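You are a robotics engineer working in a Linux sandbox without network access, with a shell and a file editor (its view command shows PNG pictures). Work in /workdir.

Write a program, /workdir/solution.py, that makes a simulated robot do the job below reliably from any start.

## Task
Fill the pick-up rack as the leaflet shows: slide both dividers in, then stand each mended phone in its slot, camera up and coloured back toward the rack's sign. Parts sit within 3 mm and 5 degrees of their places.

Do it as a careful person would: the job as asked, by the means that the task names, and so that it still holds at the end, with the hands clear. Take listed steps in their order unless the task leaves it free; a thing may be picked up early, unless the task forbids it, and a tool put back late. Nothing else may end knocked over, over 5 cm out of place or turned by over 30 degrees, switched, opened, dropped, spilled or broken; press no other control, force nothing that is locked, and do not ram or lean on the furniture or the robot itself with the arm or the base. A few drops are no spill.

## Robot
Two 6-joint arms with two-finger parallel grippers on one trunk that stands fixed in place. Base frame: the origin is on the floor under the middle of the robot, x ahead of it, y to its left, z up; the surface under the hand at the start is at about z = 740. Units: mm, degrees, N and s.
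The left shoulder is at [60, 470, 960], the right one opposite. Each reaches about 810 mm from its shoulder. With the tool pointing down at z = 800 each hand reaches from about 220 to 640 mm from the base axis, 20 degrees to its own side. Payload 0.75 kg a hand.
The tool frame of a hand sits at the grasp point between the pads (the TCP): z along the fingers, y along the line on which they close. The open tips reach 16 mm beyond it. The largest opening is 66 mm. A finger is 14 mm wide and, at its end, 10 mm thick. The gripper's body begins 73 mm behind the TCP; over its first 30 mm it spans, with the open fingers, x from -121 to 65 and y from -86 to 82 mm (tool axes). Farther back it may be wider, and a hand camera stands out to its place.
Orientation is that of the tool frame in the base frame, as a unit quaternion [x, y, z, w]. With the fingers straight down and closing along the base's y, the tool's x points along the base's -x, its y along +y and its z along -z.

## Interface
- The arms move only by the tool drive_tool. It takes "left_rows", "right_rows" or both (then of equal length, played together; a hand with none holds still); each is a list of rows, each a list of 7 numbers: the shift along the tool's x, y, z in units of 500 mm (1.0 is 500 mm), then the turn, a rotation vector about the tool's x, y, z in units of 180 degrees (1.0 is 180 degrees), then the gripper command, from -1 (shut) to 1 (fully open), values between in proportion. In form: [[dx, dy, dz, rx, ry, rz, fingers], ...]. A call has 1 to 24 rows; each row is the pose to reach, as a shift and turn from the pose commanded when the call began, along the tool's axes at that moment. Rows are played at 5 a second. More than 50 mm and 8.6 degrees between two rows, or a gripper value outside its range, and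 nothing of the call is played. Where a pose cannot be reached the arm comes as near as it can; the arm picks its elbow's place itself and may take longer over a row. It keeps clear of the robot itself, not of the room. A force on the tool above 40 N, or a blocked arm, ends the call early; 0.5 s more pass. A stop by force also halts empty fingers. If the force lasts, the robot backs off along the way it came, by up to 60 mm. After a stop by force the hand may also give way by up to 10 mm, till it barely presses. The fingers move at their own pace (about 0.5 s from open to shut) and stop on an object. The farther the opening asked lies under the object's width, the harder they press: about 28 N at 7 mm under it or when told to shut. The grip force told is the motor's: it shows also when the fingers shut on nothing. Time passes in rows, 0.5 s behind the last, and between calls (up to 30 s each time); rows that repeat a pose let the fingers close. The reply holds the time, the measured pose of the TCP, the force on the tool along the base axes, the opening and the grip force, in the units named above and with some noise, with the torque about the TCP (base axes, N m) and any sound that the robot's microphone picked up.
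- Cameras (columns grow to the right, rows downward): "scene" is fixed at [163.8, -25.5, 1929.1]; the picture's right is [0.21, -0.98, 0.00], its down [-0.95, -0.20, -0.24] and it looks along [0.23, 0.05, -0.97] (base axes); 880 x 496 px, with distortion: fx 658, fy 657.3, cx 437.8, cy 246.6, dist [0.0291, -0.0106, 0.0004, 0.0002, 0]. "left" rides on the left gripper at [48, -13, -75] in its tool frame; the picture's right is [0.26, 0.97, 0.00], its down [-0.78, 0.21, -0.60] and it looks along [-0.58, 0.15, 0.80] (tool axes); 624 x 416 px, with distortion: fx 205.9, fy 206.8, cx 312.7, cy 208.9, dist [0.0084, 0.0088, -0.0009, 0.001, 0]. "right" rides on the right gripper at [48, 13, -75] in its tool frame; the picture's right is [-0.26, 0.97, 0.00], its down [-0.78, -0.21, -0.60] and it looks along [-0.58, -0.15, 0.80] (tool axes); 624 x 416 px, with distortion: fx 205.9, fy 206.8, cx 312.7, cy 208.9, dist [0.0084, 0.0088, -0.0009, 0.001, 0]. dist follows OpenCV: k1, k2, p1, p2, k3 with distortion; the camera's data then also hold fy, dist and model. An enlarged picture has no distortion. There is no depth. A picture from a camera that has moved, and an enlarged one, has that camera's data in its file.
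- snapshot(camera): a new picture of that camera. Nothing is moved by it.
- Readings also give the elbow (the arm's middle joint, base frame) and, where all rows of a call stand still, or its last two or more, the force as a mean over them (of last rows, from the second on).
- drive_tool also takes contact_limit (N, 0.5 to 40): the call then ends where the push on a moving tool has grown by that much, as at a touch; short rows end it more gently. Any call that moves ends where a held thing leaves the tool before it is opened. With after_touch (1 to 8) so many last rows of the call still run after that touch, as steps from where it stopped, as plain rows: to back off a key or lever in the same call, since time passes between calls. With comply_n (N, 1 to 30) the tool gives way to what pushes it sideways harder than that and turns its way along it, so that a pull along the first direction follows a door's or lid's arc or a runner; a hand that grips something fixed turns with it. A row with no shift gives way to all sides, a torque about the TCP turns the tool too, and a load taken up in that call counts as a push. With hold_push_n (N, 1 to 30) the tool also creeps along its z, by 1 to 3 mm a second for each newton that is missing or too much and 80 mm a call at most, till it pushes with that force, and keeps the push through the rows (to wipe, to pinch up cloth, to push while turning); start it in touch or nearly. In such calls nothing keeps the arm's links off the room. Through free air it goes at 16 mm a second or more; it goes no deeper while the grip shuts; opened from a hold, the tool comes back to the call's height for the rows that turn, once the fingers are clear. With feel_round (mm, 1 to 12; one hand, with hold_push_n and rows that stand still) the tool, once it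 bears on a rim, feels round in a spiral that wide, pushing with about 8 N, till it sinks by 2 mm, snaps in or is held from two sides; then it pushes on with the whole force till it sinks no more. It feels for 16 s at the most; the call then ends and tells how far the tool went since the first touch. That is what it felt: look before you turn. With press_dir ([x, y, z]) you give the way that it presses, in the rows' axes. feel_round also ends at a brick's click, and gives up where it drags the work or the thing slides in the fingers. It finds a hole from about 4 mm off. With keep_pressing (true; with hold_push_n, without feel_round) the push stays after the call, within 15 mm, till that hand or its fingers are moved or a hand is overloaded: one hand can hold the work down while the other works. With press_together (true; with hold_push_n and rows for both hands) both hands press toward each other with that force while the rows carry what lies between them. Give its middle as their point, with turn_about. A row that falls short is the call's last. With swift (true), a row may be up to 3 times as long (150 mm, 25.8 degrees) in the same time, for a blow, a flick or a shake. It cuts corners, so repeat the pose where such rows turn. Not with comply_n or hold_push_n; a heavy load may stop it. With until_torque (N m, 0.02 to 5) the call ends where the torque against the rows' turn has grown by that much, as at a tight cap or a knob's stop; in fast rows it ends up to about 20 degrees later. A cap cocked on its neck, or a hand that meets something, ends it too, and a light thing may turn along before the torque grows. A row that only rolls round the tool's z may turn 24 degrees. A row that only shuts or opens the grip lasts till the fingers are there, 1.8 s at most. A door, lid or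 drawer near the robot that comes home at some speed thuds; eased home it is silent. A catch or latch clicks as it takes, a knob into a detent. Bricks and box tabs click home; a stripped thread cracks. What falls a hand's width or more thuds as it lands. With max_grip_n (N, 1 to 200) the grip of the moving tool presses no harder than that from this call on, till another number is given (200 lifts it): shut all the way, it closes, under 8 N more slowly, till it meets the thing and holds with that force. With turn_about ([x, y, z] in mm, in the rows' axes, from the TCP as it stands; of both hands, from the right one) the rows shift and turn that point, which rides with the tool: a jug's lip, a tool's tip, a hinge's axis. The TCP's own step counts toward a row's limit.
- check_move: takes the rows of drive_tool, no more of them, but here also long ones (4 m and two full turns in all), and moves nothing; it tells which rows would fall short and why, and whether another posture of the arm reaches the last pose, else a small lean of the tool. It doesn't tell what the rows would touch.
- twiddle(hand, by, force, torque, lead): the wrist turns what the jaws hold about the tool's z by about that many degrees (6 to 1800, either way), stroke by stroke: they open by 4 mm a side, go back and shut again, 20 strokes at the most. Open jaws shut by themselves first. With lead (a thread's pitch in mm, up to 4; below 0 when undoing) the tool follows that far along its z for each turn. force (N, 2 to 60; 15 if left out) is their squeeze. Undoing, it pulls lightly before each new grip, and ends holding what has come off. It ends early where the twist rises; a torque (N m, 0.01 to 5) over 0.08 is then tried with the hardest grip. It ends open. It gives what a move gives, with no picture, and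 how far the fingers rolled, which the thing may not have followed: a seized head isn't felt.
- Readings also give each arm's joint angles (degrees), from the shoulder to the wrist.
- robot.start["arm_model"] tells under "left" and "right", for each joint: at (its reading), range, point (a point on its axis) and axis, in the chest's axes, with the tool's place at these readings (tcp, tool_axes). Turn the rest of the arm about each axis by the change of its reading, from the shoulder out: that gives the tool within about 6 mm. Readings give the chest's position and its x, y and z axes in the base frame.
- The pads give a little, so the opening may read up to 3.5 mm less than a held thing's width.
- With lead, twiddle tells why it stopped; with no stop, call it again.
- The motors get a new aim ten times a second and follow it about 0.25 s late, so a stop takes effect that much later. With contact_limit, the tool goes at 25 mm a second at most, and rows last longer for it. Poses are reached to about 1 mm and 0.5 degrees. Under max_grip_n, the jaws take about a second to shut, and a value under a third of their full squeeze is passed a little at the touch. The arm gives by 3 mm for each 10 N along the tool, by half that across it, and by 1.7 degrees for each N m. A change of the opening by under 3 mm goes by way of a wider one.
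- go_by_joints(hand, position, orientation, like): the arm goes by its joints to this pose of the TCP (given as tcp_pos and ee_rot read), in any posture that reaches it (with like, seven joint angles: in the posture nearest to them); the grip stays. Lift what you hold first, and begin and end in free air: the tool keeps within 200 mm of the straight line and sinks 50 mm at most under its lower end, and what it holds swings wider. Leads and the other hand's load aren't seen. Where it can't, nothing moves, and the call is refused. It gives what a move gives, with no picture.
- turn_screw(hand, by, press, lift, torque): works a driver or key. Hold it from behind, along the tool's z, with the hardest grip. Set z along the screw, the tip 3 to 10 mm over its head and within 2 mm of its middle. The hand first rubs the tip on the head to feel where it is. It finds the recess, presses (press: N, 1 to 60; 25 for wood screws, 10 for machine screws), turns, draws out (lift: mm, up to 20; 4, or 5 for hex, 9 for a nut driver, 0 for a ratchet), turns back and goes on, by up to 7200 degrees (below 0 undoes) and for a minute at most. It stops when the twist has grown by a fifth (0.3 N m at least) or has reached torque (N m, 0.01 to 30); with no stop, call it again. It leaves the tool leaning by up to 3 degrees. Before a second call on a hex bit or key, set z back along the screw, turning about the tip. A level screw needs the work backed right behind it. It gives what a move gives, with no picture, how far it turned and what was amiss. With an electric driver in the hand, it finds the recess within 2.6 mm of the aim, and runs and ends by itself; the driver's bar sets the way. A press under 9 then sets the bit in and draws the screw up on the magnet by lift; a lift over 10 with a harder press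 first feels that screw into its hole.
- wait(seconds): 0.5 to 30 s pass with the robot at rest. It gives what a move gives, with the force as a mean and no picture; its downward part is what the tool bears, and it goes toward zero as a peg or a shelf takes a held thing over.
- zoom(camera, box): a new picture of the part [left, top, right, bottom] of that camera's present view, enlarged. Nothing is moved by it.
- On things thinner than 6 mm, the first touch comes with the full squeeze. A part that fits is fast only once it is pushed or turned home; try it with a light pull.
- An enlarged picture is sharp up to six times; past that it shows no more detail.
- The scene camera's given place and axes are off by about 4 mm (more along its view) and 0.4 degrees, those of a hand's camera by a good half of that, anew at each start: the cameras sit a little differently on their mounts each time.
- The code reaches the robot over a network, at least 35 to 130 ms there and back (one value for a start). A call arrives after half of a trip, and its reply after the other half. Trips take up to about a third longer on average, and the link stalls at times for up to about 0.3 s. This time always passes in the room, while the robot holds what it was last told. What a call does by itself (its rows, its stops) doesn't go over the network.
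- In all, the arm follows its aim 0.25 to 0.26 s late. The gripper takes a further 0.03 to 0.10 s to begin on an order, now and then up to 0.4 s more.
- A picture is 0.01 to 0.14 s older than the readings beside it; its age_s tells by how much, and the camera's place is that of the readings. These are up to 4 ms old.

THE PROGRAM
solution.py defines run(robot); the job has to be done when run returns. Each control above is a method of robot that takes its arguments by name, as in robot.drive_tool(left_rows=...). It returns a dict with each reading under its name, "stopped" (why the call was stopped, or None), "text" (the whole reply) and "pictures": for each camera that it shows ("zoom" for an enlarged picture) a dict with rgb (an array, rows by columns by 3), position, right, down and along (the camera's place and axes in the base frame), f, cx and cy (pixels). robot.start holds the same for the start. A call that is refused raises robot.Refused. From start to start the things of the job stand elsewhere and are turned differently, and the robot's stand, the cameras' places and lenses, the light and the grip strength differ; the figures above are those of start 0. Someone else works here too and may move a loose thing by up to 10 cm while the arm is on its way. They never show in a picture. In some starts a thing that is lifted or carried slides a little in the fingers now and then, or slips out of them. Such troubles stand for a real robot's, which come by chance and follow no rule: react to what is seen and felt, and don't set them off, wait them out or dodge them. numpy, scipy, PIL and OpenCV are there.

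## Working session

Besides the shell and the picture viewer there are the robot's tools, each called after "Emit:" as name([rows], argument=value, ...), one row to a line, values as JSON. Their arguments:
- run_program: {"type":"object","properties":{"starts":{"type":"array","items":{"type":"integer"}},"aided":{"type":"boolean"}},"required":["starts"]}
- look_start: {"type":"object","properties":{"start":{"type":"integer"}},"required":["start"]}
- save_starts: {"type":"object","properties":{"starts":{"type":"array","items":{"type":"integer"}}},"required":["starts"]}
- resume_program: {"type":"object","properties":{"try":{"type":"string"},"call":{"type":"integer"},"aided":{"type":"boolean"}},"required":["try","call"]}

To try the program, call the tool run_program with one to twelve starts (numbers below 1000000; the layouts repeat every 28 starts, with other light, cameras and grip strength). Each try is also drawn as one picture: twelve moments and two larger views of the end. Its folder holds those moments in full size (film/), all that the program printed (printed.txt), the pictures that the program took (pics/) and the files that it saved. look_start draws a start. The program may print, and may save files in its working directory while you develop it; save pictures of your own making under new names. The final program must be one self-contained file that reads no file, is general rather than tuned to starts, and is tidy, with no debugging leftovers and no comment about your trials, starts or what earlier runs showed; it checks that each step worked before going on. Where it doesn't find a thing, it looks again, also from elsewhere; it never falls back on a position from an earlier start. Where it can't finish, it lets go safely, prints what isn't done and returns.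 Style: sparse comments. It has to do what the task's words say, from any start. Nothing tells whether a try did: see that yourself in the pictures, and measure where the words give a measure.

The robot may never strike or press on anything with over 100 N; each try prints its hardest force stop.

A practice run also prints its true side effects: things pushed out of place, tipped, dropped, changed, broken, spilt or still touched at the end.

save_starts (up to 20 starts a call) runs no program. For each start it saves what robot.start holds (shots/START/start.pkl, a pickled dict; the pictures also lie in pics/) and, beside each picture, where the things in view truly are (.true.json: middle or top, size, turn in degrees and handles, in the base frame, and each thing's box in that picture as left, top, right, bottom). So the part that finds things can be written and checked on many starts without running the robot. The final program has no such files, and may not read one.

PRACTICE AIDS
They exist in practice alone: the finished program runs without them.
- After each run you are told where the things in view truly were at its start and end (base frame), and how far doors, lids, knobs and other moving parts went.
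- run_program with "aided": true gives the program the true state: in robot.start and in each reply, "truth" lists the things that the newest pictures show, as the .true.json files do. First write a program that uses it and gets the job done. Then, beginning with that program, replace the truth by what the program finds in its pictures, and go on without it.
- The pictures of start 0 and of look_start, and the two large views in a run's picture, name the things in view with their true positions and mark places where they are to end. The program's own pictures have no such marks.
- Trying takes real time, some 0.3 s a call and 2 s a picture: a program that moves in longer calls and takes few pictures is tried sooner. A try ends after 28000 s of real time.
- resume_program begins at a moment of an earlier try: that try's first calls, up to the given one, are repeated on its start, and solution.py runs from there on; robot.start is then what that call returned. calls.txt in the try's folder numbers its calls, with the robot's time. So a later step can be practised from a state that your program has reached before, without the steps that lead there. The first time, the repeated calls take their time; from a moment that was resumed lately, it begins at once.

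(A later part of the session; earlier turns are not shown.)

```bash
cd /workdir/dev; cat p4_vision.py p5_scene.py
```

```text
# ---------------------------------------------------------------- fitting solids to pictures

DRAWS = np.random.default_rng(0).normal(size=(2500, 6))


def tone(rgb):
    """Two colour differences and the brightness, all logarithmic."""
    r, g, b = np.moveaxis(np.log(np.asarray(rgb, np.float32) + 12), -1, 0)
    return np.stack([(r - g) * 0.707, (r + g - 2 * b) * 0.408, (r + g + b) / 3], -1)


def unlike(tones, reference, shade=0.45):
    """How far tones lie from a reference tone. On strong colours hue counts most and shade least."""
    strength = np.hypot(*reference[:2])
    light = (tones[..., 2] - reference[2]) / (0.35 + 0.9 * strength)
    light = np.maximum(light, -shade * light)
    if strength < 0.13:
        return np.sqrt((((tones - reference)[..., :2] / 0.1) ** 2).sum(-1) + light ** 2)
    a, b = reference[:2] / strength
    along = np.maximum(tones[..., 0] * a + tones[..., 1] * b, 0)
    hue = (tones[..., 1] * a - tones[..., 0] * b) / (0.045 + 0.16 * along)
    return np.sqrt(hue ** 2 + (np.log((along + 0.06) / (strength + 0.06)) / 0.5) ** 2 + light ** 2)


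class View:
    """A picture without distortion. Poses called M are in the camera's frame."""

    def __init__(self, picture, gain=np.float32(1)):
        self.f, self.c = picture["f"], np.array([picture["cx"], picture["cy"]])
        U, _, V = np.linalg.svd(np.c_[picture["right"], picture["down"], picture["along"]])
        self.told = self.T = pose(U @ V, picture["position"])
        self.image = np.minimum(picture["rgb"].astype(np.float32) * gain, 255 * gain.min())
        self.size = np.array(self.image.shape[1::-1])
        self.blockers, self.camera, self.q = [], None, None

    def project(self, points):
        return self.pixels(apply(inv(self.T), points))

    def pixels(self, P):
        return self.c + self.f * P[..., :2] / np.maximum(P[..., 2:], 1e-3)

    def rays(self, u):
        return np.concatenate([(u - self.c) / self.f, np.ones(u.shape[:-1] + (1,))], -1)

    def inside(self, u, margin):
        return ((u >= margin) & (u <= self.size - 1 - margin)).all(-1)

    def sample(self, u, image=None):
        u = u.astype(np.float32)
        return cv2.remap(self.image if image is None else image, u[..., 0], u[..., 1], cv2.INTER_LINEAR,
                         borderMode=cv2.BORDER_REPLICATE)

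    def hidden(self, P):
        out = np.zeros(P.shape[:-1], bool)
        for solid, M in self.blockers:
            out |= hit(solid, M, P)[0] < 1
        return out

    def edge_points(self, solid, M, spacing):
        """Visible points on edges: on the solid, in the picture, their normals there, and which are outline."""
        E = solid.edges
        facing = ((E[:, 2:4] * (inv(M)[:3, 3] - E[:, :1])).sum(-1) > 0) & ~mirrors(solid, M, E[:, 2:4])
        rim = facing.sum(1) == 1
        shown = rim | (facing.all(1) & ((E[:, 2] * E[:, 3]).sum(1) < 0.8))
        inner = np.where(rim[:, None], -np.where(facing[:, :1], E[:, 3], E[:, 2]), unit(E[:, 4] - E[:, 0]))[shown]
        E, rim = E[shown], rim[shown]
        length = np.linalg.norm(self.pixels(apply(M, E[:, 0])) - self.pixels(apply(M, E[:, 1])), axis=1)
        ends = np.r_[0, np.cumsum(np.clip(length / spacing, 1e-3, 80))]
        at = np.arange(0.5, ends[-1])
        i = np.searchsorted(ends, at) - 1
        X = E[i, 0] + ((at - ends[i]) / np.diff(ends)[i])[:, None] * (E[i, 1] - E[i, 0])
        P = apply(M, X)
        u = self.pixels(P)
        keep = (P[:, 2] > 20) & self.inside(u, 4) & ~self.hidden(P)
        if len(solid.pieces) > 1:
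            keep &= hit(solid, M, P)[0] > 1 - 0.6 / np.linalg.norm(P, axis=1)
        along = unit(self.pixels(apply(M, X + 0.1 * unit(E[i, 1] - E[i, 0]))) - u)
        n = np.c_[-along[:, 1], along[:, 0]]
        inward = self.pixels(apply(M, X + 0.1 * inner[i])) - u
        n[(n * inward).sum(1) > 0] *= -1
        return X[keep], u[keep], n[keep], rim[i][keep]

    def profiles(self, u, n, offsets, blur):
        image = cv2.GaussianBlur(self.image, (0, 0), blur)
        line = u[:, None] + offsets[:, None] * n[:, None]
        side = np.c_[n[:, 1], -n[:, 0]][:, None]
        return sum(self.sample(line + k * side, image) for k in (-2, 0, 2)) / 3

    def slopes(self, M, X, n):
        """Pixels that edge points move along their normals, for each mm and degree of the solid."""
        P = apply(M, X)
        z = P[:, 2:]
        g = self.f * np.c_[n / z, -(n * P[:, :2]).sum(1, keepdims=True) / z ** 2] @ M[:3, :3]
        return np.c_[g, np.radians(np.cross(X, g))]

    def colour_of(self, solid, M):
        X = solid.points[np.random.default_rng(0).integers(len(solid.points), size=(400, 3))].mean(1)
        P = apply(M, X)
        u = self.pixels(P)
        u = u[self.inside(u, 0) & ~self.hidden(P) & ~mirrors(solid, M, solid.planes[hit(solid, M, P)[1], :3])]
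        return np.median(self.sample(u[None])[0], 0) if len(u) else np.zeros(3)


def mirrors(solid, M, normals):
    """A phone's screen seen at a slant shows only its surroundings."""
    return (normals[..., 2] < -0.99) & (solid is PHONE and unit(inv(M)[:3, 3])[2] > -0.6)


def hit(solid, M, rays):
    back = inv(M)
    depth, face = solid.cast(back[:3, 3], rays.reshape(-1, 3) @ back[:3, :3].T)
    return depth.reshape(rays.shape[:-1]), face.reshape(rays.shape[:-1])


class Edges:
    """Points on a solid's edges, with a score for each offset at which the edge might truly lie."""

    def __init__(self, view, X, u, n, scores, step):
        self.view, self.X, self.u, self.n, self.scores, self.step = view, X, u, n, scores, step
        self.reach = scores.shape[1] // 2

    def search(self, M, root):
        """The best pose out of many drawn from the spread root."""
        J = self.view.slopes(M, self.X, self.n) @ root / self.step
        rows = np.arange(len(J))
        centre, spread = np.zeros(6), np.eye(6) * 1.2
        for _ in range(6):
            blur = np.clip(0.15 * np.sqrt(((J @ spread) ** 2).sum(1).mean()), 0.7, 3)
            scores = np.pad(gaussian_filter1d(self.scores.clip(0) ** 2, blur, axis=1) * blur, ((0, 0), (1, 1)))
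            trial = centre + DRAWS @ spread.T
            at = np.clip(np.rint(trial @ J.T).astype(int) + self.reach + 1, 0, scores.shape[1] - 1)
            best = trial[np.argsort(0.001 * (trial ** 2).sum(1) - scores[rows, at].mean(1))[:40]]
            centre, spread = best[:10].mean(0), np.linalg.cholesky(np.cov(best.T) * 1.5 + 1e-4 * np.eye(6))
        return M @ twist(root @ best[0])

    def settle(self, M, guess, root, wide):
        a, b, c = self.scores[:, :-2], self.scores[:, 1:-1], self.scores[:, 2:]
        weight = np.where((b > a) & (b >= c) & (b > 0.25), b, 0) ** 3
        place = np.arange(1 - self.reach, self.reach) + np.clip((a - c) / np.minimum(a - 2 * b + c, -1e-6), -1, 1) / 2
        prior = np.linalg.inv(root @ root.T)
        for sigma in np.geomspace(wide, 0.8, 8) * self.step:
            now = ((self.view.pixels(apply(M, self.X)) - self.u) * self.n).sum(1)
            error = place * self.step - now[:, None]
            w = weight * np.exp(-0.5 * (error / sigma) ** 2)
            total = w.sum(1)
            self.found = total / (total + 0.05)
            J = self.view.slopes(M, self.X, self.n)
            trust = self.found / (2 * self.step) ** 2
            self.information = J.T @ (J * trust[:, None])
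            pull = J.T @ (trust * (w * error).sum(1) / (total + 1e-9)) - prior @ untwist(inv(guess) @ M)
            M = M @ twist(np.linalg.solve(self.information + prior, pull))
        return M


def outline_edges(view, solid, M, colour, step, reach):
    X, u, n, rim = view.edge_points(solid, M, 6)
    if rim.sum() < 12:
        return None
    beside = view.rays(u[:, None] + np.array([-2.5, 2.5])[:, None] * step * n[:, None])
    keep = rim | ((hit(solid, M, beside)[1] >= 0).all(1) & (len(solid.pieces) == 1))
    X, u, n, rim = X[keep], u[keep], n[keep], rim[keep]
    real = view.profiles(u, n, np.arange(-reach - 3, reach + 4) * step, 0.6 * step)
    far = unlike(tone(real), tone(colour))
    within, beyond = (far[:, :-6] + far[:, 1:-5]) / 2, (far[:, 5:-1] + far[:, 6:]) / 2
    brighter = real[:, 4:-2].sum(2) > real[:, 2:-4].sum(2)
    fitting = np.where(rim[:, None],
                       0.7 + 0.7 * (beyond - within) / (beyond + within + 0.3) - 0.15 * np.clip(within - 1.5, 0, 3),
                       0.95 - 0.25 * np.clip(np.maximum(within, beyond) - 1.5, 0, 3) - 0.35 * brighter)
    change = np.linalg.norm(real[:, 4:-2] - real[:, 2:-4], axis=2)
    level = real[:, 3:-3].mean(2).min(1, keepdims=True) * 0.05 + 4
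    peak = change / maximum_filter1d(change + 1e-3, 5, axis=1)
    scores = peak * change / (change + level) * gaussian_filter1d(fitting.clip(0.2, 1), 1.0, axis=1)
    return Edges(view, X, u, n, scores, step)


def face_shades(solid):
    normal, offset = solid.planes[:, :3], -solid.planes[:, 3]
    outer = ((abs(normal[:, 0]) > 0.99) & (offset > 128)) | ((abs(normal[:, 1]) > 0.99) & (offset > 57))
    _, first, kind = np.unique(np.c_[np.round(normal * 2.4) + 0.0, outer], axis=0, return_index=True,
                               return_inverse=True)
    up = normal[first, 2]
    return kind.ravel(), np.where(up > 0.85, 1, np.where(up > 0.2, 0.78, np.where(outer[first], 0.66, 0.52)))


RACK_KIND, RACK_SHADE = face_shades(RACK)


def rack_edges(view, M, step, reach, learn):
    """The rack's edges lie close together, so whole rendered profiles are matched."""
    X, u, n, _ = view.edge_points(RACK, M, 7)
    half, none = 4, len(RACK_SHADE)
    rays = view.rays(u[:, None] + np.arange(-3 * half - 1, 3 * half + 2)[:, None] / 3 * step * n[:, None])
    depth, face = hit(RACK, M, rays)
    keep = ~view.hidden(rays[:, ::13] * np.minimum(depth[:, ::13, None], 2000)).any(1)
    if keep.sum() < 20:
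        return None
    X, u, n, face = X[keep], u[keep], n[keep], face[keep]
    kind = np.where(face < 0, none, RACK_KIND[face])
    real = view.profiles(u, n, np.arange(-half - reach, half + reach + 1) * step, 0.55 * step)
    middle, coarse = real[:, reach:reach + 2 * half + 1], kind[:, 1::3]
    colours = np.r_[RACK_SHADE, 0][:, None] ** [1, 1, 1.6] * np.percentile(middle[coarse < none], 80, axis=0)
    for k in range(none * learn):
        pure = (kind[:, :-2:3] == k) & (coarse == k) & (kind[:, 2::3] == k)
        if pure.sum() > 15:
            colours[k] = np.median(middle[pure], 0)
    behind = np.where(coarse[:, :1] == none, real[:, 0], real[:, -1])
    model = np.where((kind == none)[..., None], behind[:, None], colours[kind])
    model = np.diff(gaussian_filter1d(model, 2.4, axis=1, mode="nearest")[:, 1::3], axis=1)
    model *= np.hanning(2 * half + 4)[2:-2, None] ** 0.5
    windows = np.lib.stride_tricks.sliding_window_view(np.diff(real, axis=1), 2 * half, axis=1)
    size = np.sqrt((model ** 2).sum((1, 2)))[:, None]
    scores = np.einsum("nsck,nkc->ns", windows, model) / (size + 3)
    scores /= np.sqrt((windows ** 2).sum((2, 3)) + (0.6 * size) ** 2 + 16)
    keep = size[:, 0] > 7
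    return Edges(view, X[keep], u[keep], n[keep], scores[keep], step) if keep.sum() >= 20 else None


Fit = namedtuple("Fit", "M quality information")


def spread(*parts):
    """Root of the sum of spreads, each given as (frame within the solid's frame, six deviations or a root)."""
    total = np.zeros((6, 6))
    for T, deviations in parts:
        R = T[:3, :3]
        A = np.block([[R, np.radians(np.cross(T[:3, 3], R.T).T)], [np.zeros((3, 3)), R]])
        A = A @ (np.diag(deviations) if np.ndim(deviations) == 1 else deviations)
        total += A @ A.T
    return np.linalg.cholesky(total)


def fit_outline(view, solid, guess, root, colour):
    X, _, n, _ = view.edge_points(solid, guess, 12)
    span = 2.8 * np.sqrt(((view.slopes(guess, X, n) @ root) ** 2).sum(1).max(initial=0))
    first = np.clip(span / 25, 1.5, 3)
    M = guess
    for step, reach in (first, int(np.clip(span / first, 6, 35))), (1.5, 7), (1, 5), (1, 3):
        edges = outline_edges(view, solid, M, colour, step, reach)
        if edges is None:
            return Fit(guess, 0.0, np.zeros((6, 6)))
        if M is guess:
            M = edges.settle(edges.search(M, root), guess, root, 1.5)
        else:
            M = edges.settle(M, guess, root, reach / 2)
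        colour = view.colour_of(solid, M) if solid is PHONE else colour
    return Fit(M, edges.found.mean(), edges.information)


def turn_onto_rack(view, M, widest):
    """Turns the camera so that the rack's edges meet those in the picture best."""
    _, u, n, _ = view.edge_points(RACK, M, 9)
    if len(u) < 20:
        return M
    face = hit(RACK, M, view.rays(u[:, None] + np.array([-4, 4])[:, None] * n[:, None]))[1]
    contrast = np.diff(np.where(face < 0, 0.3, RACK_SHADE[RACK_KIND[face]]))[:, 0]
    grey = np.log(cv2.GaussianBlur(view.image[..., 0], (0, 0), 2.5) + 20)
    slope = np.dstack([cv2.Sobel(grey, cv2.CV_32F, 1, 0), cv2.Sobel(grey, cv2.CV_32F, 0, 1)]) / 8
    slope /= np.linalg.norm(slope, axis=2, keepdims=True) + 0.015
    rays = view.rays(u)
    axis = unit(rays.mean(0))
    across = unit(np.cross([0, 1, 0], axis))
    axes = np.array([across, np.cross(axis, across)])
    steps = np.arange(-widest, widest, max(np.degrees(3 / view.f), widest / 30))
    grid = np.stack(np.meshgrid(steps, steps), -1).reshape(-1, 2)
    best = -np.inf, np.eye(3)
    for roll in np.arange(-int(widest / 1.5), int(widest / 1.5) + 1) * 1.5:
        P = rays @ rot(axis * roll).T
        moves = np.array([view.pixels(P @ rot(a).T) - view.pixels(P @ rot(-a).T) for a in axes]) / 2
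        U = view.pixels(P).astype(np.float32) + np.tensordot(grid, moves, 1).astype(np.float32)
        score = (np.einsum("gnk,nk->gn", view.sample(U, slope), n.astype(np.float32)) * view.inside(U, 0)) @ contrast
        if score.max() > best[0]:
            best = score.max(), rot(grid[score.argmax()] @ axes) @ rot(axis * roll)
    return pose(best[1]) @ M


def fit_rack(view, guess, root, widest=0):
    M = turn_onto_rack(view, guess, widest) if widest else guess
    for step, reach, learn in (2.5, 6, False), (1.6, 5, False), (1, 5, True), (1, 3, True):
        edges = rack_edges(view, M, step, reach, learn)
        if edges is None:
            return Fit(guess, 0.0, np.zeros((6, 6)))
        M = edges.settle(M, guess, root, reach * 0.6)
    return Fit(M, edges.found.mean(), edges.information)


# ---------------------------------------------------------------- searching the table

AREA = box(200, 830, -640, 640, TABLE, TABLE)
CELL, LEVEL = 2.5, TABLE + 15


class TopView:
    """A picture laid flat on the table; rows run along x and columns along y."""

    def __init__(self, view):
        self.view, self.corner = view, AREA[0, :2]
        cells = np.indices(((AREA[-1] - AREA[0])[:2] / CELL).astype(int)).transpose(1, 2, 0)
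        self.points = np.dstack([self.corner + cells * CELL, np.full(cells.shape[:2], LEVEL)])
        P = apply(inv(view.T), self.points)
        u = view.pixels(P)
        self.seen = view.inside(u, 0) & (P[..., 2] > 0) & ~view.hidden(P)
        self.image = view.sample(u, cv2.GaussianBlur(view.image, (0, 0), 0.6))
        self.tones = tone(self.image)

    def white_balance(self):
        """The gains that give the table its usual colour."""
        green = self.seen & (self.tones[..., 0] < -0.08) & (abs(self.tones[..., 1]) < 0.35)
        return (COLOURS["table"] / np.median(self.image[green], 0)).astype(np.float32)

    def likeness(self, name):
        far = unlike(self.tones, tone(COLOURS[name]), 1.2 if name == "white" else 0.45)
        return np.where(self.seen, 1 / (1 + (far / 0.9) ** 2), 0)

    def cells(self, points):
        eye = self.view.T[:3, 3]
        flat = eye + (points - eye) * ((LEVEL - eye[2]) / (points[..., 2:] - eye[2]))
        return (flat[..., :2] - self.corner) / CELL

    def shape(self, points, size=None, origin=(0, 0)):
        hull = cv2.convexHull(np.rint((self.cells(points) - origin)[:, ::-1] * 16).astype(np.int32))
        mask = np.zeros(size or self.seen.shape, np.uint8)
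        return cv2.fillConvexPoly(mask, hull, 255, cv2.LINE_AA, 4).astype(np.float32) / 255

    def match(self, likeness, solid, stances, count, near=None):
        """Poses at which the solid's outline is filled with a colour that its surroundings lack."""
        middle = np.array([480.0, -150.0]) if near is None else near
        centre, low = (middle - self.corner) / CELL, np.zeros(2, int)
        reach = int(abs(self.cells(apply(shift(*middle) @ np.array(stances), solid.points)) - centre).max()) + 5
        if near is not None:
            low = np.maximum(centre - reach - 10, 0).astype(int)
            likeness = likeness[low[0]:low[0] + 2 * reach + 20, low[1]:low[1] + 2 * reach + 20]
        size = [next_fast_len(n + reach, True) for n in likeness.shape]
        spectrum = rfft2(np.float32(likeness), size)
        scores = []
        for stance in stances:
            inner = self.shape(apply(shift(*middle) @ stance, solid.points), (2 * reach + 1,) * 2, centre - reach)
            ring = cv2.dilate(inner, cv2.getStructuringElement(cv2.MORPH_ELLIPSE, (7, 7))) - inner
            kernel = rfft2((inner / inner.sum() - ring / ring.sum())[::-1, ::-1], size)
            scores.append(irfft2(spectrum * kernel, size)[reach:, reach:][:likeness.shape[0], :likeness.shape[1]])
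        best, which = np.max(scores, 0), np.argmax(scores, 0)
        if near is not None:
            best[np.hypot(*(np.indices(best.shape).T + low - centre).T) > 8] = -1
        found = []
        for _ in range(count):
            at = np.unravel_index(best.argmax(), best.shape)
            found.append((best[at], shift(*(self.corner + (low + at) * CELL)) @ stances[which[at]]))
            outline = self.shape(apply(found[-1][1], solid.points), best.shape, low)
            best[cv2.dilate(outline, np.ones((13, 13))) > 0] = -1
        return found


def stances(height, step, span=360, R=np.eye(3)):
    return [pose(rz(yaw) @ R, (0, 0, height)) for yaw in np.arange(0, span, step)]


def face_of(view, M, side=1):
    """One face of a phone at two pixels to the mm, with its y down the rows."""
    y, x = np.mgrid[-60:60.1:0.5, -27:27.1:0.5]
    P = apply(M, np.dstack([x, y, np.full(x.shape, 3.9 * side)]))
    u = view.pixels(P)
    return view.sample(u), view.inside(u, 0) & ~view.hidden(P)


def camera_end(view, M):
    """Above zero where the lenses and the flash lie at the +y end."""
    face, seen = face_of(view, M)
    grey = cv2.GaussianBlur(np.log(face.mean(2) + 25), (0, 0), 1.0)
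    marks = np.clip(abs(grey - cv2.GaussianBlur(grey, (0, 0), 5)) - 0.02, 0, 0.25) * seen
    return np.log((marks[-90:-8, 8:66].mean() + 0.001) / (marks[8:90, -66:-8].mean() + 0.001))


def plainness(view, M, side=1):
    """Near 1 on the smooth middle of a phone, near 0 on print."""
    grey = np.log(face_of(view, M, side)[0][80:160, 14:-14].mean(2) + 25)
    return 1 / (1 + (np.mean(abs(cv2.GaussianBlur(grey, (0, 0), 2) - cv2.GaussianBlur(grey, (0, 0), 8))) / 0.02) ** 2)
```

```bash
cd /workdir/dev; cat p6_control.py p7_plan.py
```

```text
# ---------------------------------------------------------------- moving and looking


class Trouble(Exception):
    """A step did not work."""


class Lost(Trouble):
    """A held thing has left the hand."""


class Arm:
    """Joint angles q are as read; poses are true ones, as far as the calibration knows."""

    def __init__(self, side, start):
        self.side, self.errors = side, np.zeros(9)
        self.take(start)
        self.mount = self.lens = inv(forward(side, self.q)) @ View(start["pictures"][side]).told
        self.aim, self.opening = self.q.copy(), OPEN
        self.load = self.grasp = None
        self.friction = np.array([[0, 1.4, 0.25, 0, 0.1, 0], [0.15, 1.1, 0.55, 0.25, 0.35, 0.35]]).T
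        self.doubt = np.array([np.diag([1.0, 0.03])] * 6)

    def take(self, reply):
        turn = Rotation.from_quat(reply[self.side + "_ee_rot"]).as_matrix()
        self.q = inverse(self.side, pose(turn, reply[self.side + "_tcp_pos"]))
        self.width = reply[self.side + "_gripper_width"]

    def tool(self, q=None, errors=None):
        errors = self.errors if errors is None else errors
        T = forward(self.side, (self.q if q is None else q) + errors[..., :6])
        T[..., :3, 3] += errors[..., 6:]
        return T

    def joints(self, T):
        return inverse(self.side, shift(*-self.errors[6:]) @ T) - self.errors[:6]

    def load_pose(self):
        return self.tool() @ inv(self.grasp.G)

    def bones(self, q):
        elbow, wrist, T = links(self.side, q + self.errors[:6])
        chain = np.stack([(SHOULDER[self.side] + elbow) / 2, elbow, wrist, T[..., :3, 3] - 140 * T[..., :3, 2]], -2)
        return chain + self.errors[6:]

    def aims(self, path):
        """Commands that lead each joint by what its friction and sag will hold it back."""
        at, aim, way, out = self.q.copy(), self.aim.copy(), np.zeros(6), []
        for q in path:
            moves = abs(q - at) > 0.09
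            way = np.where(moves, np.sign(q - at), way)
            aim = np.where(moves, q - self.friction[:, 0] + way * self.friction[:, 1], aim)
            at = np.where(moves, q, at)
            out.append(aim)
        return np.array(out), way

    def learn_friction(self, before, way):
        for j in np.flatnonzero(way):
            self.doubt[j] += np.diag([0.01, 0.002]) * (1 + min(abs(self.q - before).max(), 30) / 3)
            h = np.array([1, -way[j]])
            surprise = self.q[j] - self.aim[j] - h @ self.friction[j]
            if abs(self.q[j] - before[j]) > 0.15 or surprise * way[j] < 0:
                gain = self.doubt[j] @ h / (h @ self.doubt[j] @ h + 0.03)
                self.friction[j] += gain * surprise
                self.friction[j, 1] = np.clip(self.friction[j, 1], 0, 2.2)
                self.doubt[j] -= np.outer(gain, h @ self.doubt[j])


def row_lengths(side, path):
    """How many rows at full speed each leg of a path of joint angles takes."""
    T = forward(side, path)
    cosine = (np.einsum("nij,nij->n", T[1:, :3, :3], T[:-1, :3, :3]) - 1) / 2
    return np.max([np.linalg.norm(np.diff(T[:, :3, 3], axis=0), axis=1) / 47,
                   np.degrees(np.arccos(cosine.clip(-1, 1))) / 8.2, abs(np.diff(path, axis=0)).max(1) / 12], 0)


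def subdivide(path, step):
    return np.vstack([path[:1]] + [np.linspace(a, b, int(abs(b - a).max() / step) + 2)[1:]
                                   for a, b in zip(path[:-1], path[1:])])


class Calibration:
    """Joint zeros, base shifts and the scene camera's mount, fitted to sightings of things at rest."""

    PARTS = {"left": np.arange(9), "right": np.arange(9, 18), "scene": np.arange(18, 24)}
    PRIOR = np.array(([1, 0.5, 0.5, 3, 2, 3, 3, 3, 3] * 2) + [4, 4, 6, 0.4, 0.4, 0.4]) ** -2.0

    def __init__(self, arms):
        self.arms, self.values, self.marks = arms, np.zeros(24), []
        self.covariance = np.diag(1 / self.PRIOR)

    def camera(self, view, values=None):
        values = self.values[None, self.PARTS[view.camera]] if values is None else values
        if view.camera == "scene":
            return view.told @ np.array([twist(v) for v in values])
        return self.arms[view.camera].tool(view.q, values) @ self.arms[view.camera].lens

    def slopes(self, view, before, after):
        """The twist of before @ camera @ after, and how it changes with the camera's values."""
        part = self.PARTS[view.camera]
        r = untwist(before @ self.camera(view, self.values[part] + np.vstack([0 * part, 0.01 * np.eye(len(part))])) @ after)
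        return r[0], (r[1:] - r[0]).T / 0.01

    def doubt(self, view):
        """Root of the spread of a camera's pose, in its own frame."""
        J, part = self.slopes(view, inv(view.T), np.eye(4))[1], self.PARTS[view.camera]
        rest = [0.1, 0.01] if view.camera == "scene" else [0.8, 0.25]
        return np.linalg.cholesky(J @ self.covariance[np.ix_(part, part)] @ J.T + np.diag(np.repeat(rest, 3) ** 2))

    def add(self, thing, view, fit):
        if thing.mark is None:
            thing.mark = SimpleNamespace(pose=view.T @ fit.M, level=thing.solid is RACK, sightings=[])
            self.marks.append(thing.mark)
        far = view.camera == "scene"
        own = [0.2] * 3 + [0.05] * 3 if thing.solid is RACK else [0.3] * 3 + ([4, 4, 0.3] if far else [0.7, 1.2, 0.2])
        ray = pose(rot(np.degrees(np.cross([0, 0, 1], unit(fit.M[:3, 3])))))
        root = spread((inv(fit.M) @ ray, [0.5, 0.5, 6 if thing.solid is RACK else 30, 0.03, 0.03, 0.03] if far else [0.8] * 3 + [0.2] * 3), (np.eye(4), own))
        weight = inv(root @ root.T + 4 * inv(fit.information + 1e-3 * np.eye(6)))
        where = SimpleNamespace(camera=view.camera, told=view.told, q=view.q)
        thing.mark.sightings.append((where, fit.M, weight))

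    def solve(self):
        marks = [m for m in self.marks if m.level or len(m.sightings) > 1]
        for tolerance in 1e4, 300, 40, 20, 20:
            H = np.diag(np.r_[self.PRIOR, np.zeros(6 * len(marks))])
            pull = np.r_[-self.PRIOR * self.values, np.zeros(6 * len(marks))]
            for k, mark in enumerate(marks):
                own = np.arange(24 + 6 * k, 30 + 6 * k)
                if mark.level:
                    flat = pose(rz(heading(mark.pose)), [*mark.pose[:2, 3], TABLE])
                    H[own[2:5], own[2:5]] += 30
                    pull[own[2:5]] += 30 * untwist(inv(mark.pose) @ flat)[2:5]
                for view, M, weight in mark.sightings:
                    r, J = self.slopes(view, inv(mark.pose), M)
                    J, index = np.c_[J, -np.eye(6)], np.r_[self.PARTS[view.camera], own]
                    weight = weight / (1 + r @ weight @ r / tolerance)
                    H[np.ix_(index, index)] += J.T @ weight @ J
                    pull[index] -= J.T @ weight @ r
            step = np.linalg.solve(H, pull)
            self.values += step[:24]
            for mark, d in zip(marks, step[24:].reshape(-1, 6)):
                mark.pose = mark.pose @ twist(d)
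        self.covariance = inv(H)[:24, :24]
        for side, arm in self.arms.items():
            arm.errors = self.values[self.PARTS[side]]


class Rig:
    """The robot's arms and cameras."""

    def __init__(self, robot):
        self.robot = robot
        self.arms = {side: Arm(side, robot.start) for side in SIDES}
        self.left, self.right = self.arms.values()
        self.calibration = Calibration(self.arms)
        self.cameras = {name: View(picture) for name, picture in robot.start["pictures"].items()}
        self.gain = np.float32(1)

    def send(self, arm, aims, **options):
        base = inv(forward(arm.side, arm.aim))
        fingers = float(np.clip(2 * arm.opening / OPEN - 1, -1, 1))
        rows = [[*(untwist(base @ T) / ([500] * 3 + [180] * 3)).tolist(), fingers] for T in forward(arm.side, aims)]
        try:
            reply = self.robot.drive_tool(**{arm.side + "_rows": rows}, **options)
        except self.robot.Refused as refusal:
            raise Trouble(f"a move was refused: {refusal}")
        for each in self.arms.values():
            each.take(reply)
        arm.aim = aims[-1].copy()
        if reply["stopped"]:
            arm.aim = arm.q - arm.friction[:, 0]
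            arm.doubt[:, 0, 0] += 1
        if arm.load and abs(arm.width - arm.grasp.width + 1) > min(5, arm.grasp.width / 2):
            raise Lost(f"the {arm.load.name} has left the {arm.side} hand")
        return reply["stopped"]

    def drive(self, arm, path, speed=1.0, **options):
        """Follows joint angles, easing in and out. Returns why it was stopped, if so."""
        before = arm.q.copy()
        fine = subdivide(np.vstack([arm.q, path]), 0.4)
        aims, way = arm.aims(fine[1:])
        done = np.cumsum(row_lengths(arm.side, fine))
        asked = np.cumsum(row_lengths(arm.side, np.vstack([arm.aim, aims])))
        picks, i = [], -1
        while i < len(aims) - 1:
            at, led = (done[i], asked[i]) if picks else (0, 0)
            step = min(speed, 0.35 + 0.8 * at, 0.12 + 0.55 * (done[-1] - at))
            i = max(i + 1, min(np.searchsorted(done, at + step), np.searchsorted(asked, led + 1)) - 1)
            picks.append(i)
        for chunk in np.array_split(picks, (len(picks) - 1) // 21 + 1):
            stopped = self.send(arm, aims[chunk], **options)
            if stopped:
                return stopped
        if not options:
            arm.learn_friction(before, way)
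        return None

    def line(self, arm, T, speed=0.5, **options):
        start = arm.tool()
        count = int(max(np.divide(apart(start, T), (5, 2)))) + 1
        path = arm.joints(np.array([between(start, T, (k + 1) / count) for k in range(count)]))
        if (path < LOWEST - [5, 5, 8, 5, 8, 5]).any() or (path > HIGHEST + [5, 3, 8, 5, 4, 5]).any() or \
                abs(np.diff(path, axis=0, prepend=arm.q[None])).max() > 40:
            raise Trouble(f"the {arm.side} arm cannot get there in a straight line")
        return self.drive(arm, path, speed, **options)

    def settle(self, arm, T, points, tolerance=0.9, speed=0.5):
        """Goes to a pose, till these points of the tool lie within the tolerance across the tool."""
        for _ in range(6):
            off = apply(inv(T) @ arm.tool(), points) - points
            if np.linalg.norm(off * [1, 1, 0.5], axis=1).max() < tolerance:
                break
            if self.line(arm, T, speed):
                raise Trouble(f"the {arm.side} arm was stopped")

    def grip(self, arm, opening):
        if opening != arm.opening:
            arm.opening = opening
            self.send(arm, np.array([arm.aim] * 2))

    def zoom(self, camera, points, margin=12):
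        """An enlarged picture of these points."""
        full, arm = self.cameras[camera], self.arms.get(camera)
        if arm:
            full.T = arm.tool() @ arm.mount
        u = np.clip(full.project(points), 0, full.size)
        middle = (u.max(0) + u.min(0)) / 2
        half = np.maximum((u.max(0) - u.min(0)) / 2 + margin, full.size / 12)
        corners = np.r_[np.maximum(middle - half, 0), np.minimum(middle + half, full.size)]
        picture = self.robot.zoom(camera=camera, box=[int(c) for c in corners])["pictures"]["zoom"]
        view = View(picture, np.float32(1) if arm else self.gain)
        view.camera = camera
        if arm:
            view.q = arm.q = inverse(camera, view.told @ inv(arm.mount))
            view.blockers = [(fingers_solid(arm.width, 1.5), inv(arm.lens))]
        view.T = self.calibration.camera(view)[0]
        return view


# ---------------------------------------------------------------- grasps and paths

Grasp = namedtuple("Grasp", "G width opening cost")
STANDOFF, BONE = 60.0, 42.0


def flat_grasp(angle, x, y, flip, cost=0.0):
    """Across a phone's thickness, with the fingertips at x, y; angle 0 comes from the camera end."""
    return Grasp(pose(rz(angle) @ rx(90) @ rz(flip), (x, y, 0)) @ shift(-PAD_X, 0, -TIP), 8.0, 32.0, cost)


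def edge_grasp(angle, y, flip, cost=0.0):
    """Across a phone's width; angle 0 comes from the camera end, 90 from the back."""
    return Grasp(pose(rx(90 + angle) @ rz(90 + flip), (0, y, 0)) @ shift(-PAD_X, 0, 9 - TIP), 59.0, OPEN, cost)


RELAYS = [flat_grasp(angle, x, y, flip, cost) for flip in (0, 180) for angle, x, y, cost in (
    (180, 0, -20, 0.5), (150, -3, -24, 1), (-150, 3, -24, 1), (180, 0, -36, 1.5), (0, 0, 26, 2),
    (90, 0, -30, 1), (-90, 0, -30, 1), (90, 0, 0, 0), (-90, 0, 0, 0), (90, 0, 32, 2), (-90, 0, 32, 2))]
FINALS = [flat_grasp(angle, -0.25 * angle, y, flip, abs(angle) / 10 + cost) for angle in range(-50, 51, 10)
          for y, cost in ((38, 0), (47, 3)) for flip in (0, 180)]
FINALS += [edge_grasp(angle, 46, flip, 9 + abs(angle) / 10) for angle in range(-40, 41, 10) for flip in (0, 180)]
DIVIDER_GRASPS = [Grasp(pose(rx(180 + angle) @ rz(90 + flip), (0, 21, 83 + abs(angle) / 10)) @ shift(-PAD_X, 0, -TIP),
                        3.0, 26.0, abs(angle) / 10) for angle in range(-40, 41, 10) for flip in (0, 180)]


def hand_gap(solid, T, opening, spare=8):
    """Room between a solid and a hand at these poses; the hand's body is given more to spare."""
    hand = hand_model(round(opening))
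    return np.minimum(solid.distance(apply(T, hand.fingers)).min(-1),
                      solid.distance(apply(T, hand.body)).min(-1) - spare)


def backed(T, distances):
    return T @ np.array([shift(z=-d) for d in distances])


MEETINGS = {}


def meeting_cost(giver, taker):
    """Infinite where two hands have no room on one phone."""
    key = giver.G.tobytes(), taker.G.tobytes()
    if key not in MEETINGS:
        gap = min(hand_gap(hand_model(round(a.opening)).solid, backed(inv(a.G) @ b.G, (0, 30, 60)), b.opening).min()
                  for a, b in ((giver, taker), (taker, giver)))
        MEETINGS[key] = 6 + taker.cost + max(14 - gap, 0) / 2 if gap > 6 else np.inf
    return MEETINGS[key]


def relay(side, grasp, finals):
    """The cheapest grasps, in turn from hand to hand, that end with a final one in the right hand."""
    chains = [(0.0, [grasp])]
    for count in range(4):
        if (side == "left") == (count % 2 == 0):
            ends = [(cost + meeting_cost(chain[-1], final) + extra, chain[1:] + [final])
                    for cost, chain in chains for final, extra in finals]
            best = min(ends, key=lambda end: end[0], default=(np.inf, None))
            if best[0] < np.inf or count > 1:
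                return best
        chains = [min(((cost + meeting_cost(chain[-1], step), chain + [step]) for cost, chain in chains),
                      key=lambda c: c[0], default=(np.inf, None)) for step in RELAYS]
        chains = [c for c in chains if c[0] < np.inf]
    return np.inf, None


def bone_points(bones):
    share = np.linspace(0, 1, 8)[:, None]
    return (bones[..., :-1, None, :] * (1 - share) + bones[..., 1:, None, :] * share).reshape(*bones.shape[:-2], -1, 3)


def arm_pieces(arm, q=None, opening=None):
    q = arm.q if q is None else q
    ball = box(-1, 1, -1, 1, -1, 1) * 0.8 * BONE
    bones = arm.bones(q)
    hand = hand_model(round(arm.width if opening is None else opening))
    return [apply(arm.tool(q), piece) for piece in hand.solid.corners] + \
        [np.vstack([a + ball, b + ball]) for a, b in zip(bones[:-1], bones[1:])]


def arm_gap(world, arm, q, opening, grasp=None, load=None):
    T = arm.tool(q)
    gap = np.minimum(hand_gap(world, T, opening), world.distance(bone_points(arm.bones(q))).min(-1) - BONE)
    if load:
        gap = np.minimum(gap, world.distance(apply(T @ inv(grasp.G), load.hull_points)).min(-1))
    return gap


def duration(a, b):
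    return (abs(b - a) / [5, 5, 6, 9, 8, 9]).max(-1) + 0.02 * abs(b - a).sum(-1)


def find_path(world, arm, goal, safe_area, rng, margin=25):
    """Joint angles from where the arm is to the goal, clear of the world. A load keeps over the safe area."""
    def gaps(q):
        return arm_gap(world, arm, q, max(arm.width, arm.opening), arm.grasp, arm.load)

    ends = np.array([arm.q, goal])
    end_gaps, end_poses = gaps(ends), arm.tool(ends)
    nodes = list(ends)
    for T in end_poses:
        out = unit((T[:3, 3] - SHOULDER[arm.side]) * [1, 1, 0])
        for up, back, pitch in product((0, 45, 100, 170), (0, 60, 140), (0, 15, 35)):
            nodes.append(arm.joints(pose(rot(np.cross(out, [0, 0, pitch])) @ T[:3, :3],
                                         T[:3, 3] - back * out + [0, 0, up])))
    nodes = np.array(nodes)
    pairs = nodes[rng.integers(len(nodes), size=(2, 80))]
    nodes = np.vstack([nodes, pairs[0] + rng.random((80, 6)) * (pairs[1] - pairs[0])])

    def clear(q):
        T = arm.tool(q)
        away = np.linalg.norm(T[:, None, :3, 3] - end_poses[:, :3, 3], axis=2) + abs(q[:, None] - ends).max(2)
        return gaps(q) > np.minimum(margin, (np.minimum(end_gaps - 1.5, 0.7 * end_gaps) + 0.1 * away).min(1))

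    nodes = nodes[np.isfinite(strain(nodes)) | (np.arange(len(nodes)) < 2)]
    nodes = nodes[clear(nodes) | (np.arange(len(nodes)) < 2)]
    cost = duration(nodes[:, None], nodes) + 1
    if arm.load:
        at = (arm.tool((nodes[:, None] + nodes) / 2) @ inv(arm.grasp.G))[..., :3, 3]
        cost *= 1 + safe_area.distance(at).clip(0) / 40
    checked = set()
    while len(checked) < 600:
        length, previous = dijkstra(cost, indices=1, return_predecessors=True)
        if not np.isfinite(length[0]):
            break
        route = [0]
        while route[-1] != 1:
            route.append(previous[route[-1]])
        fresh = [leg for leg in map(frozenset, zip(route, route[1:])) if leg not in checked]
        if not fresh:
            return nodes[route[1:]]
        checked.add(fresh[0])
        i, j = fresh[0]
        q = subdivide(nodes[[i, j]], 1.5)
        if not (clear(q[::5]).all() and clear(q).all()):
            cost[i, j] = cost[j, i] = np.inf
    raise Trouble(f"no clear way for the {arm.side} arm")
```

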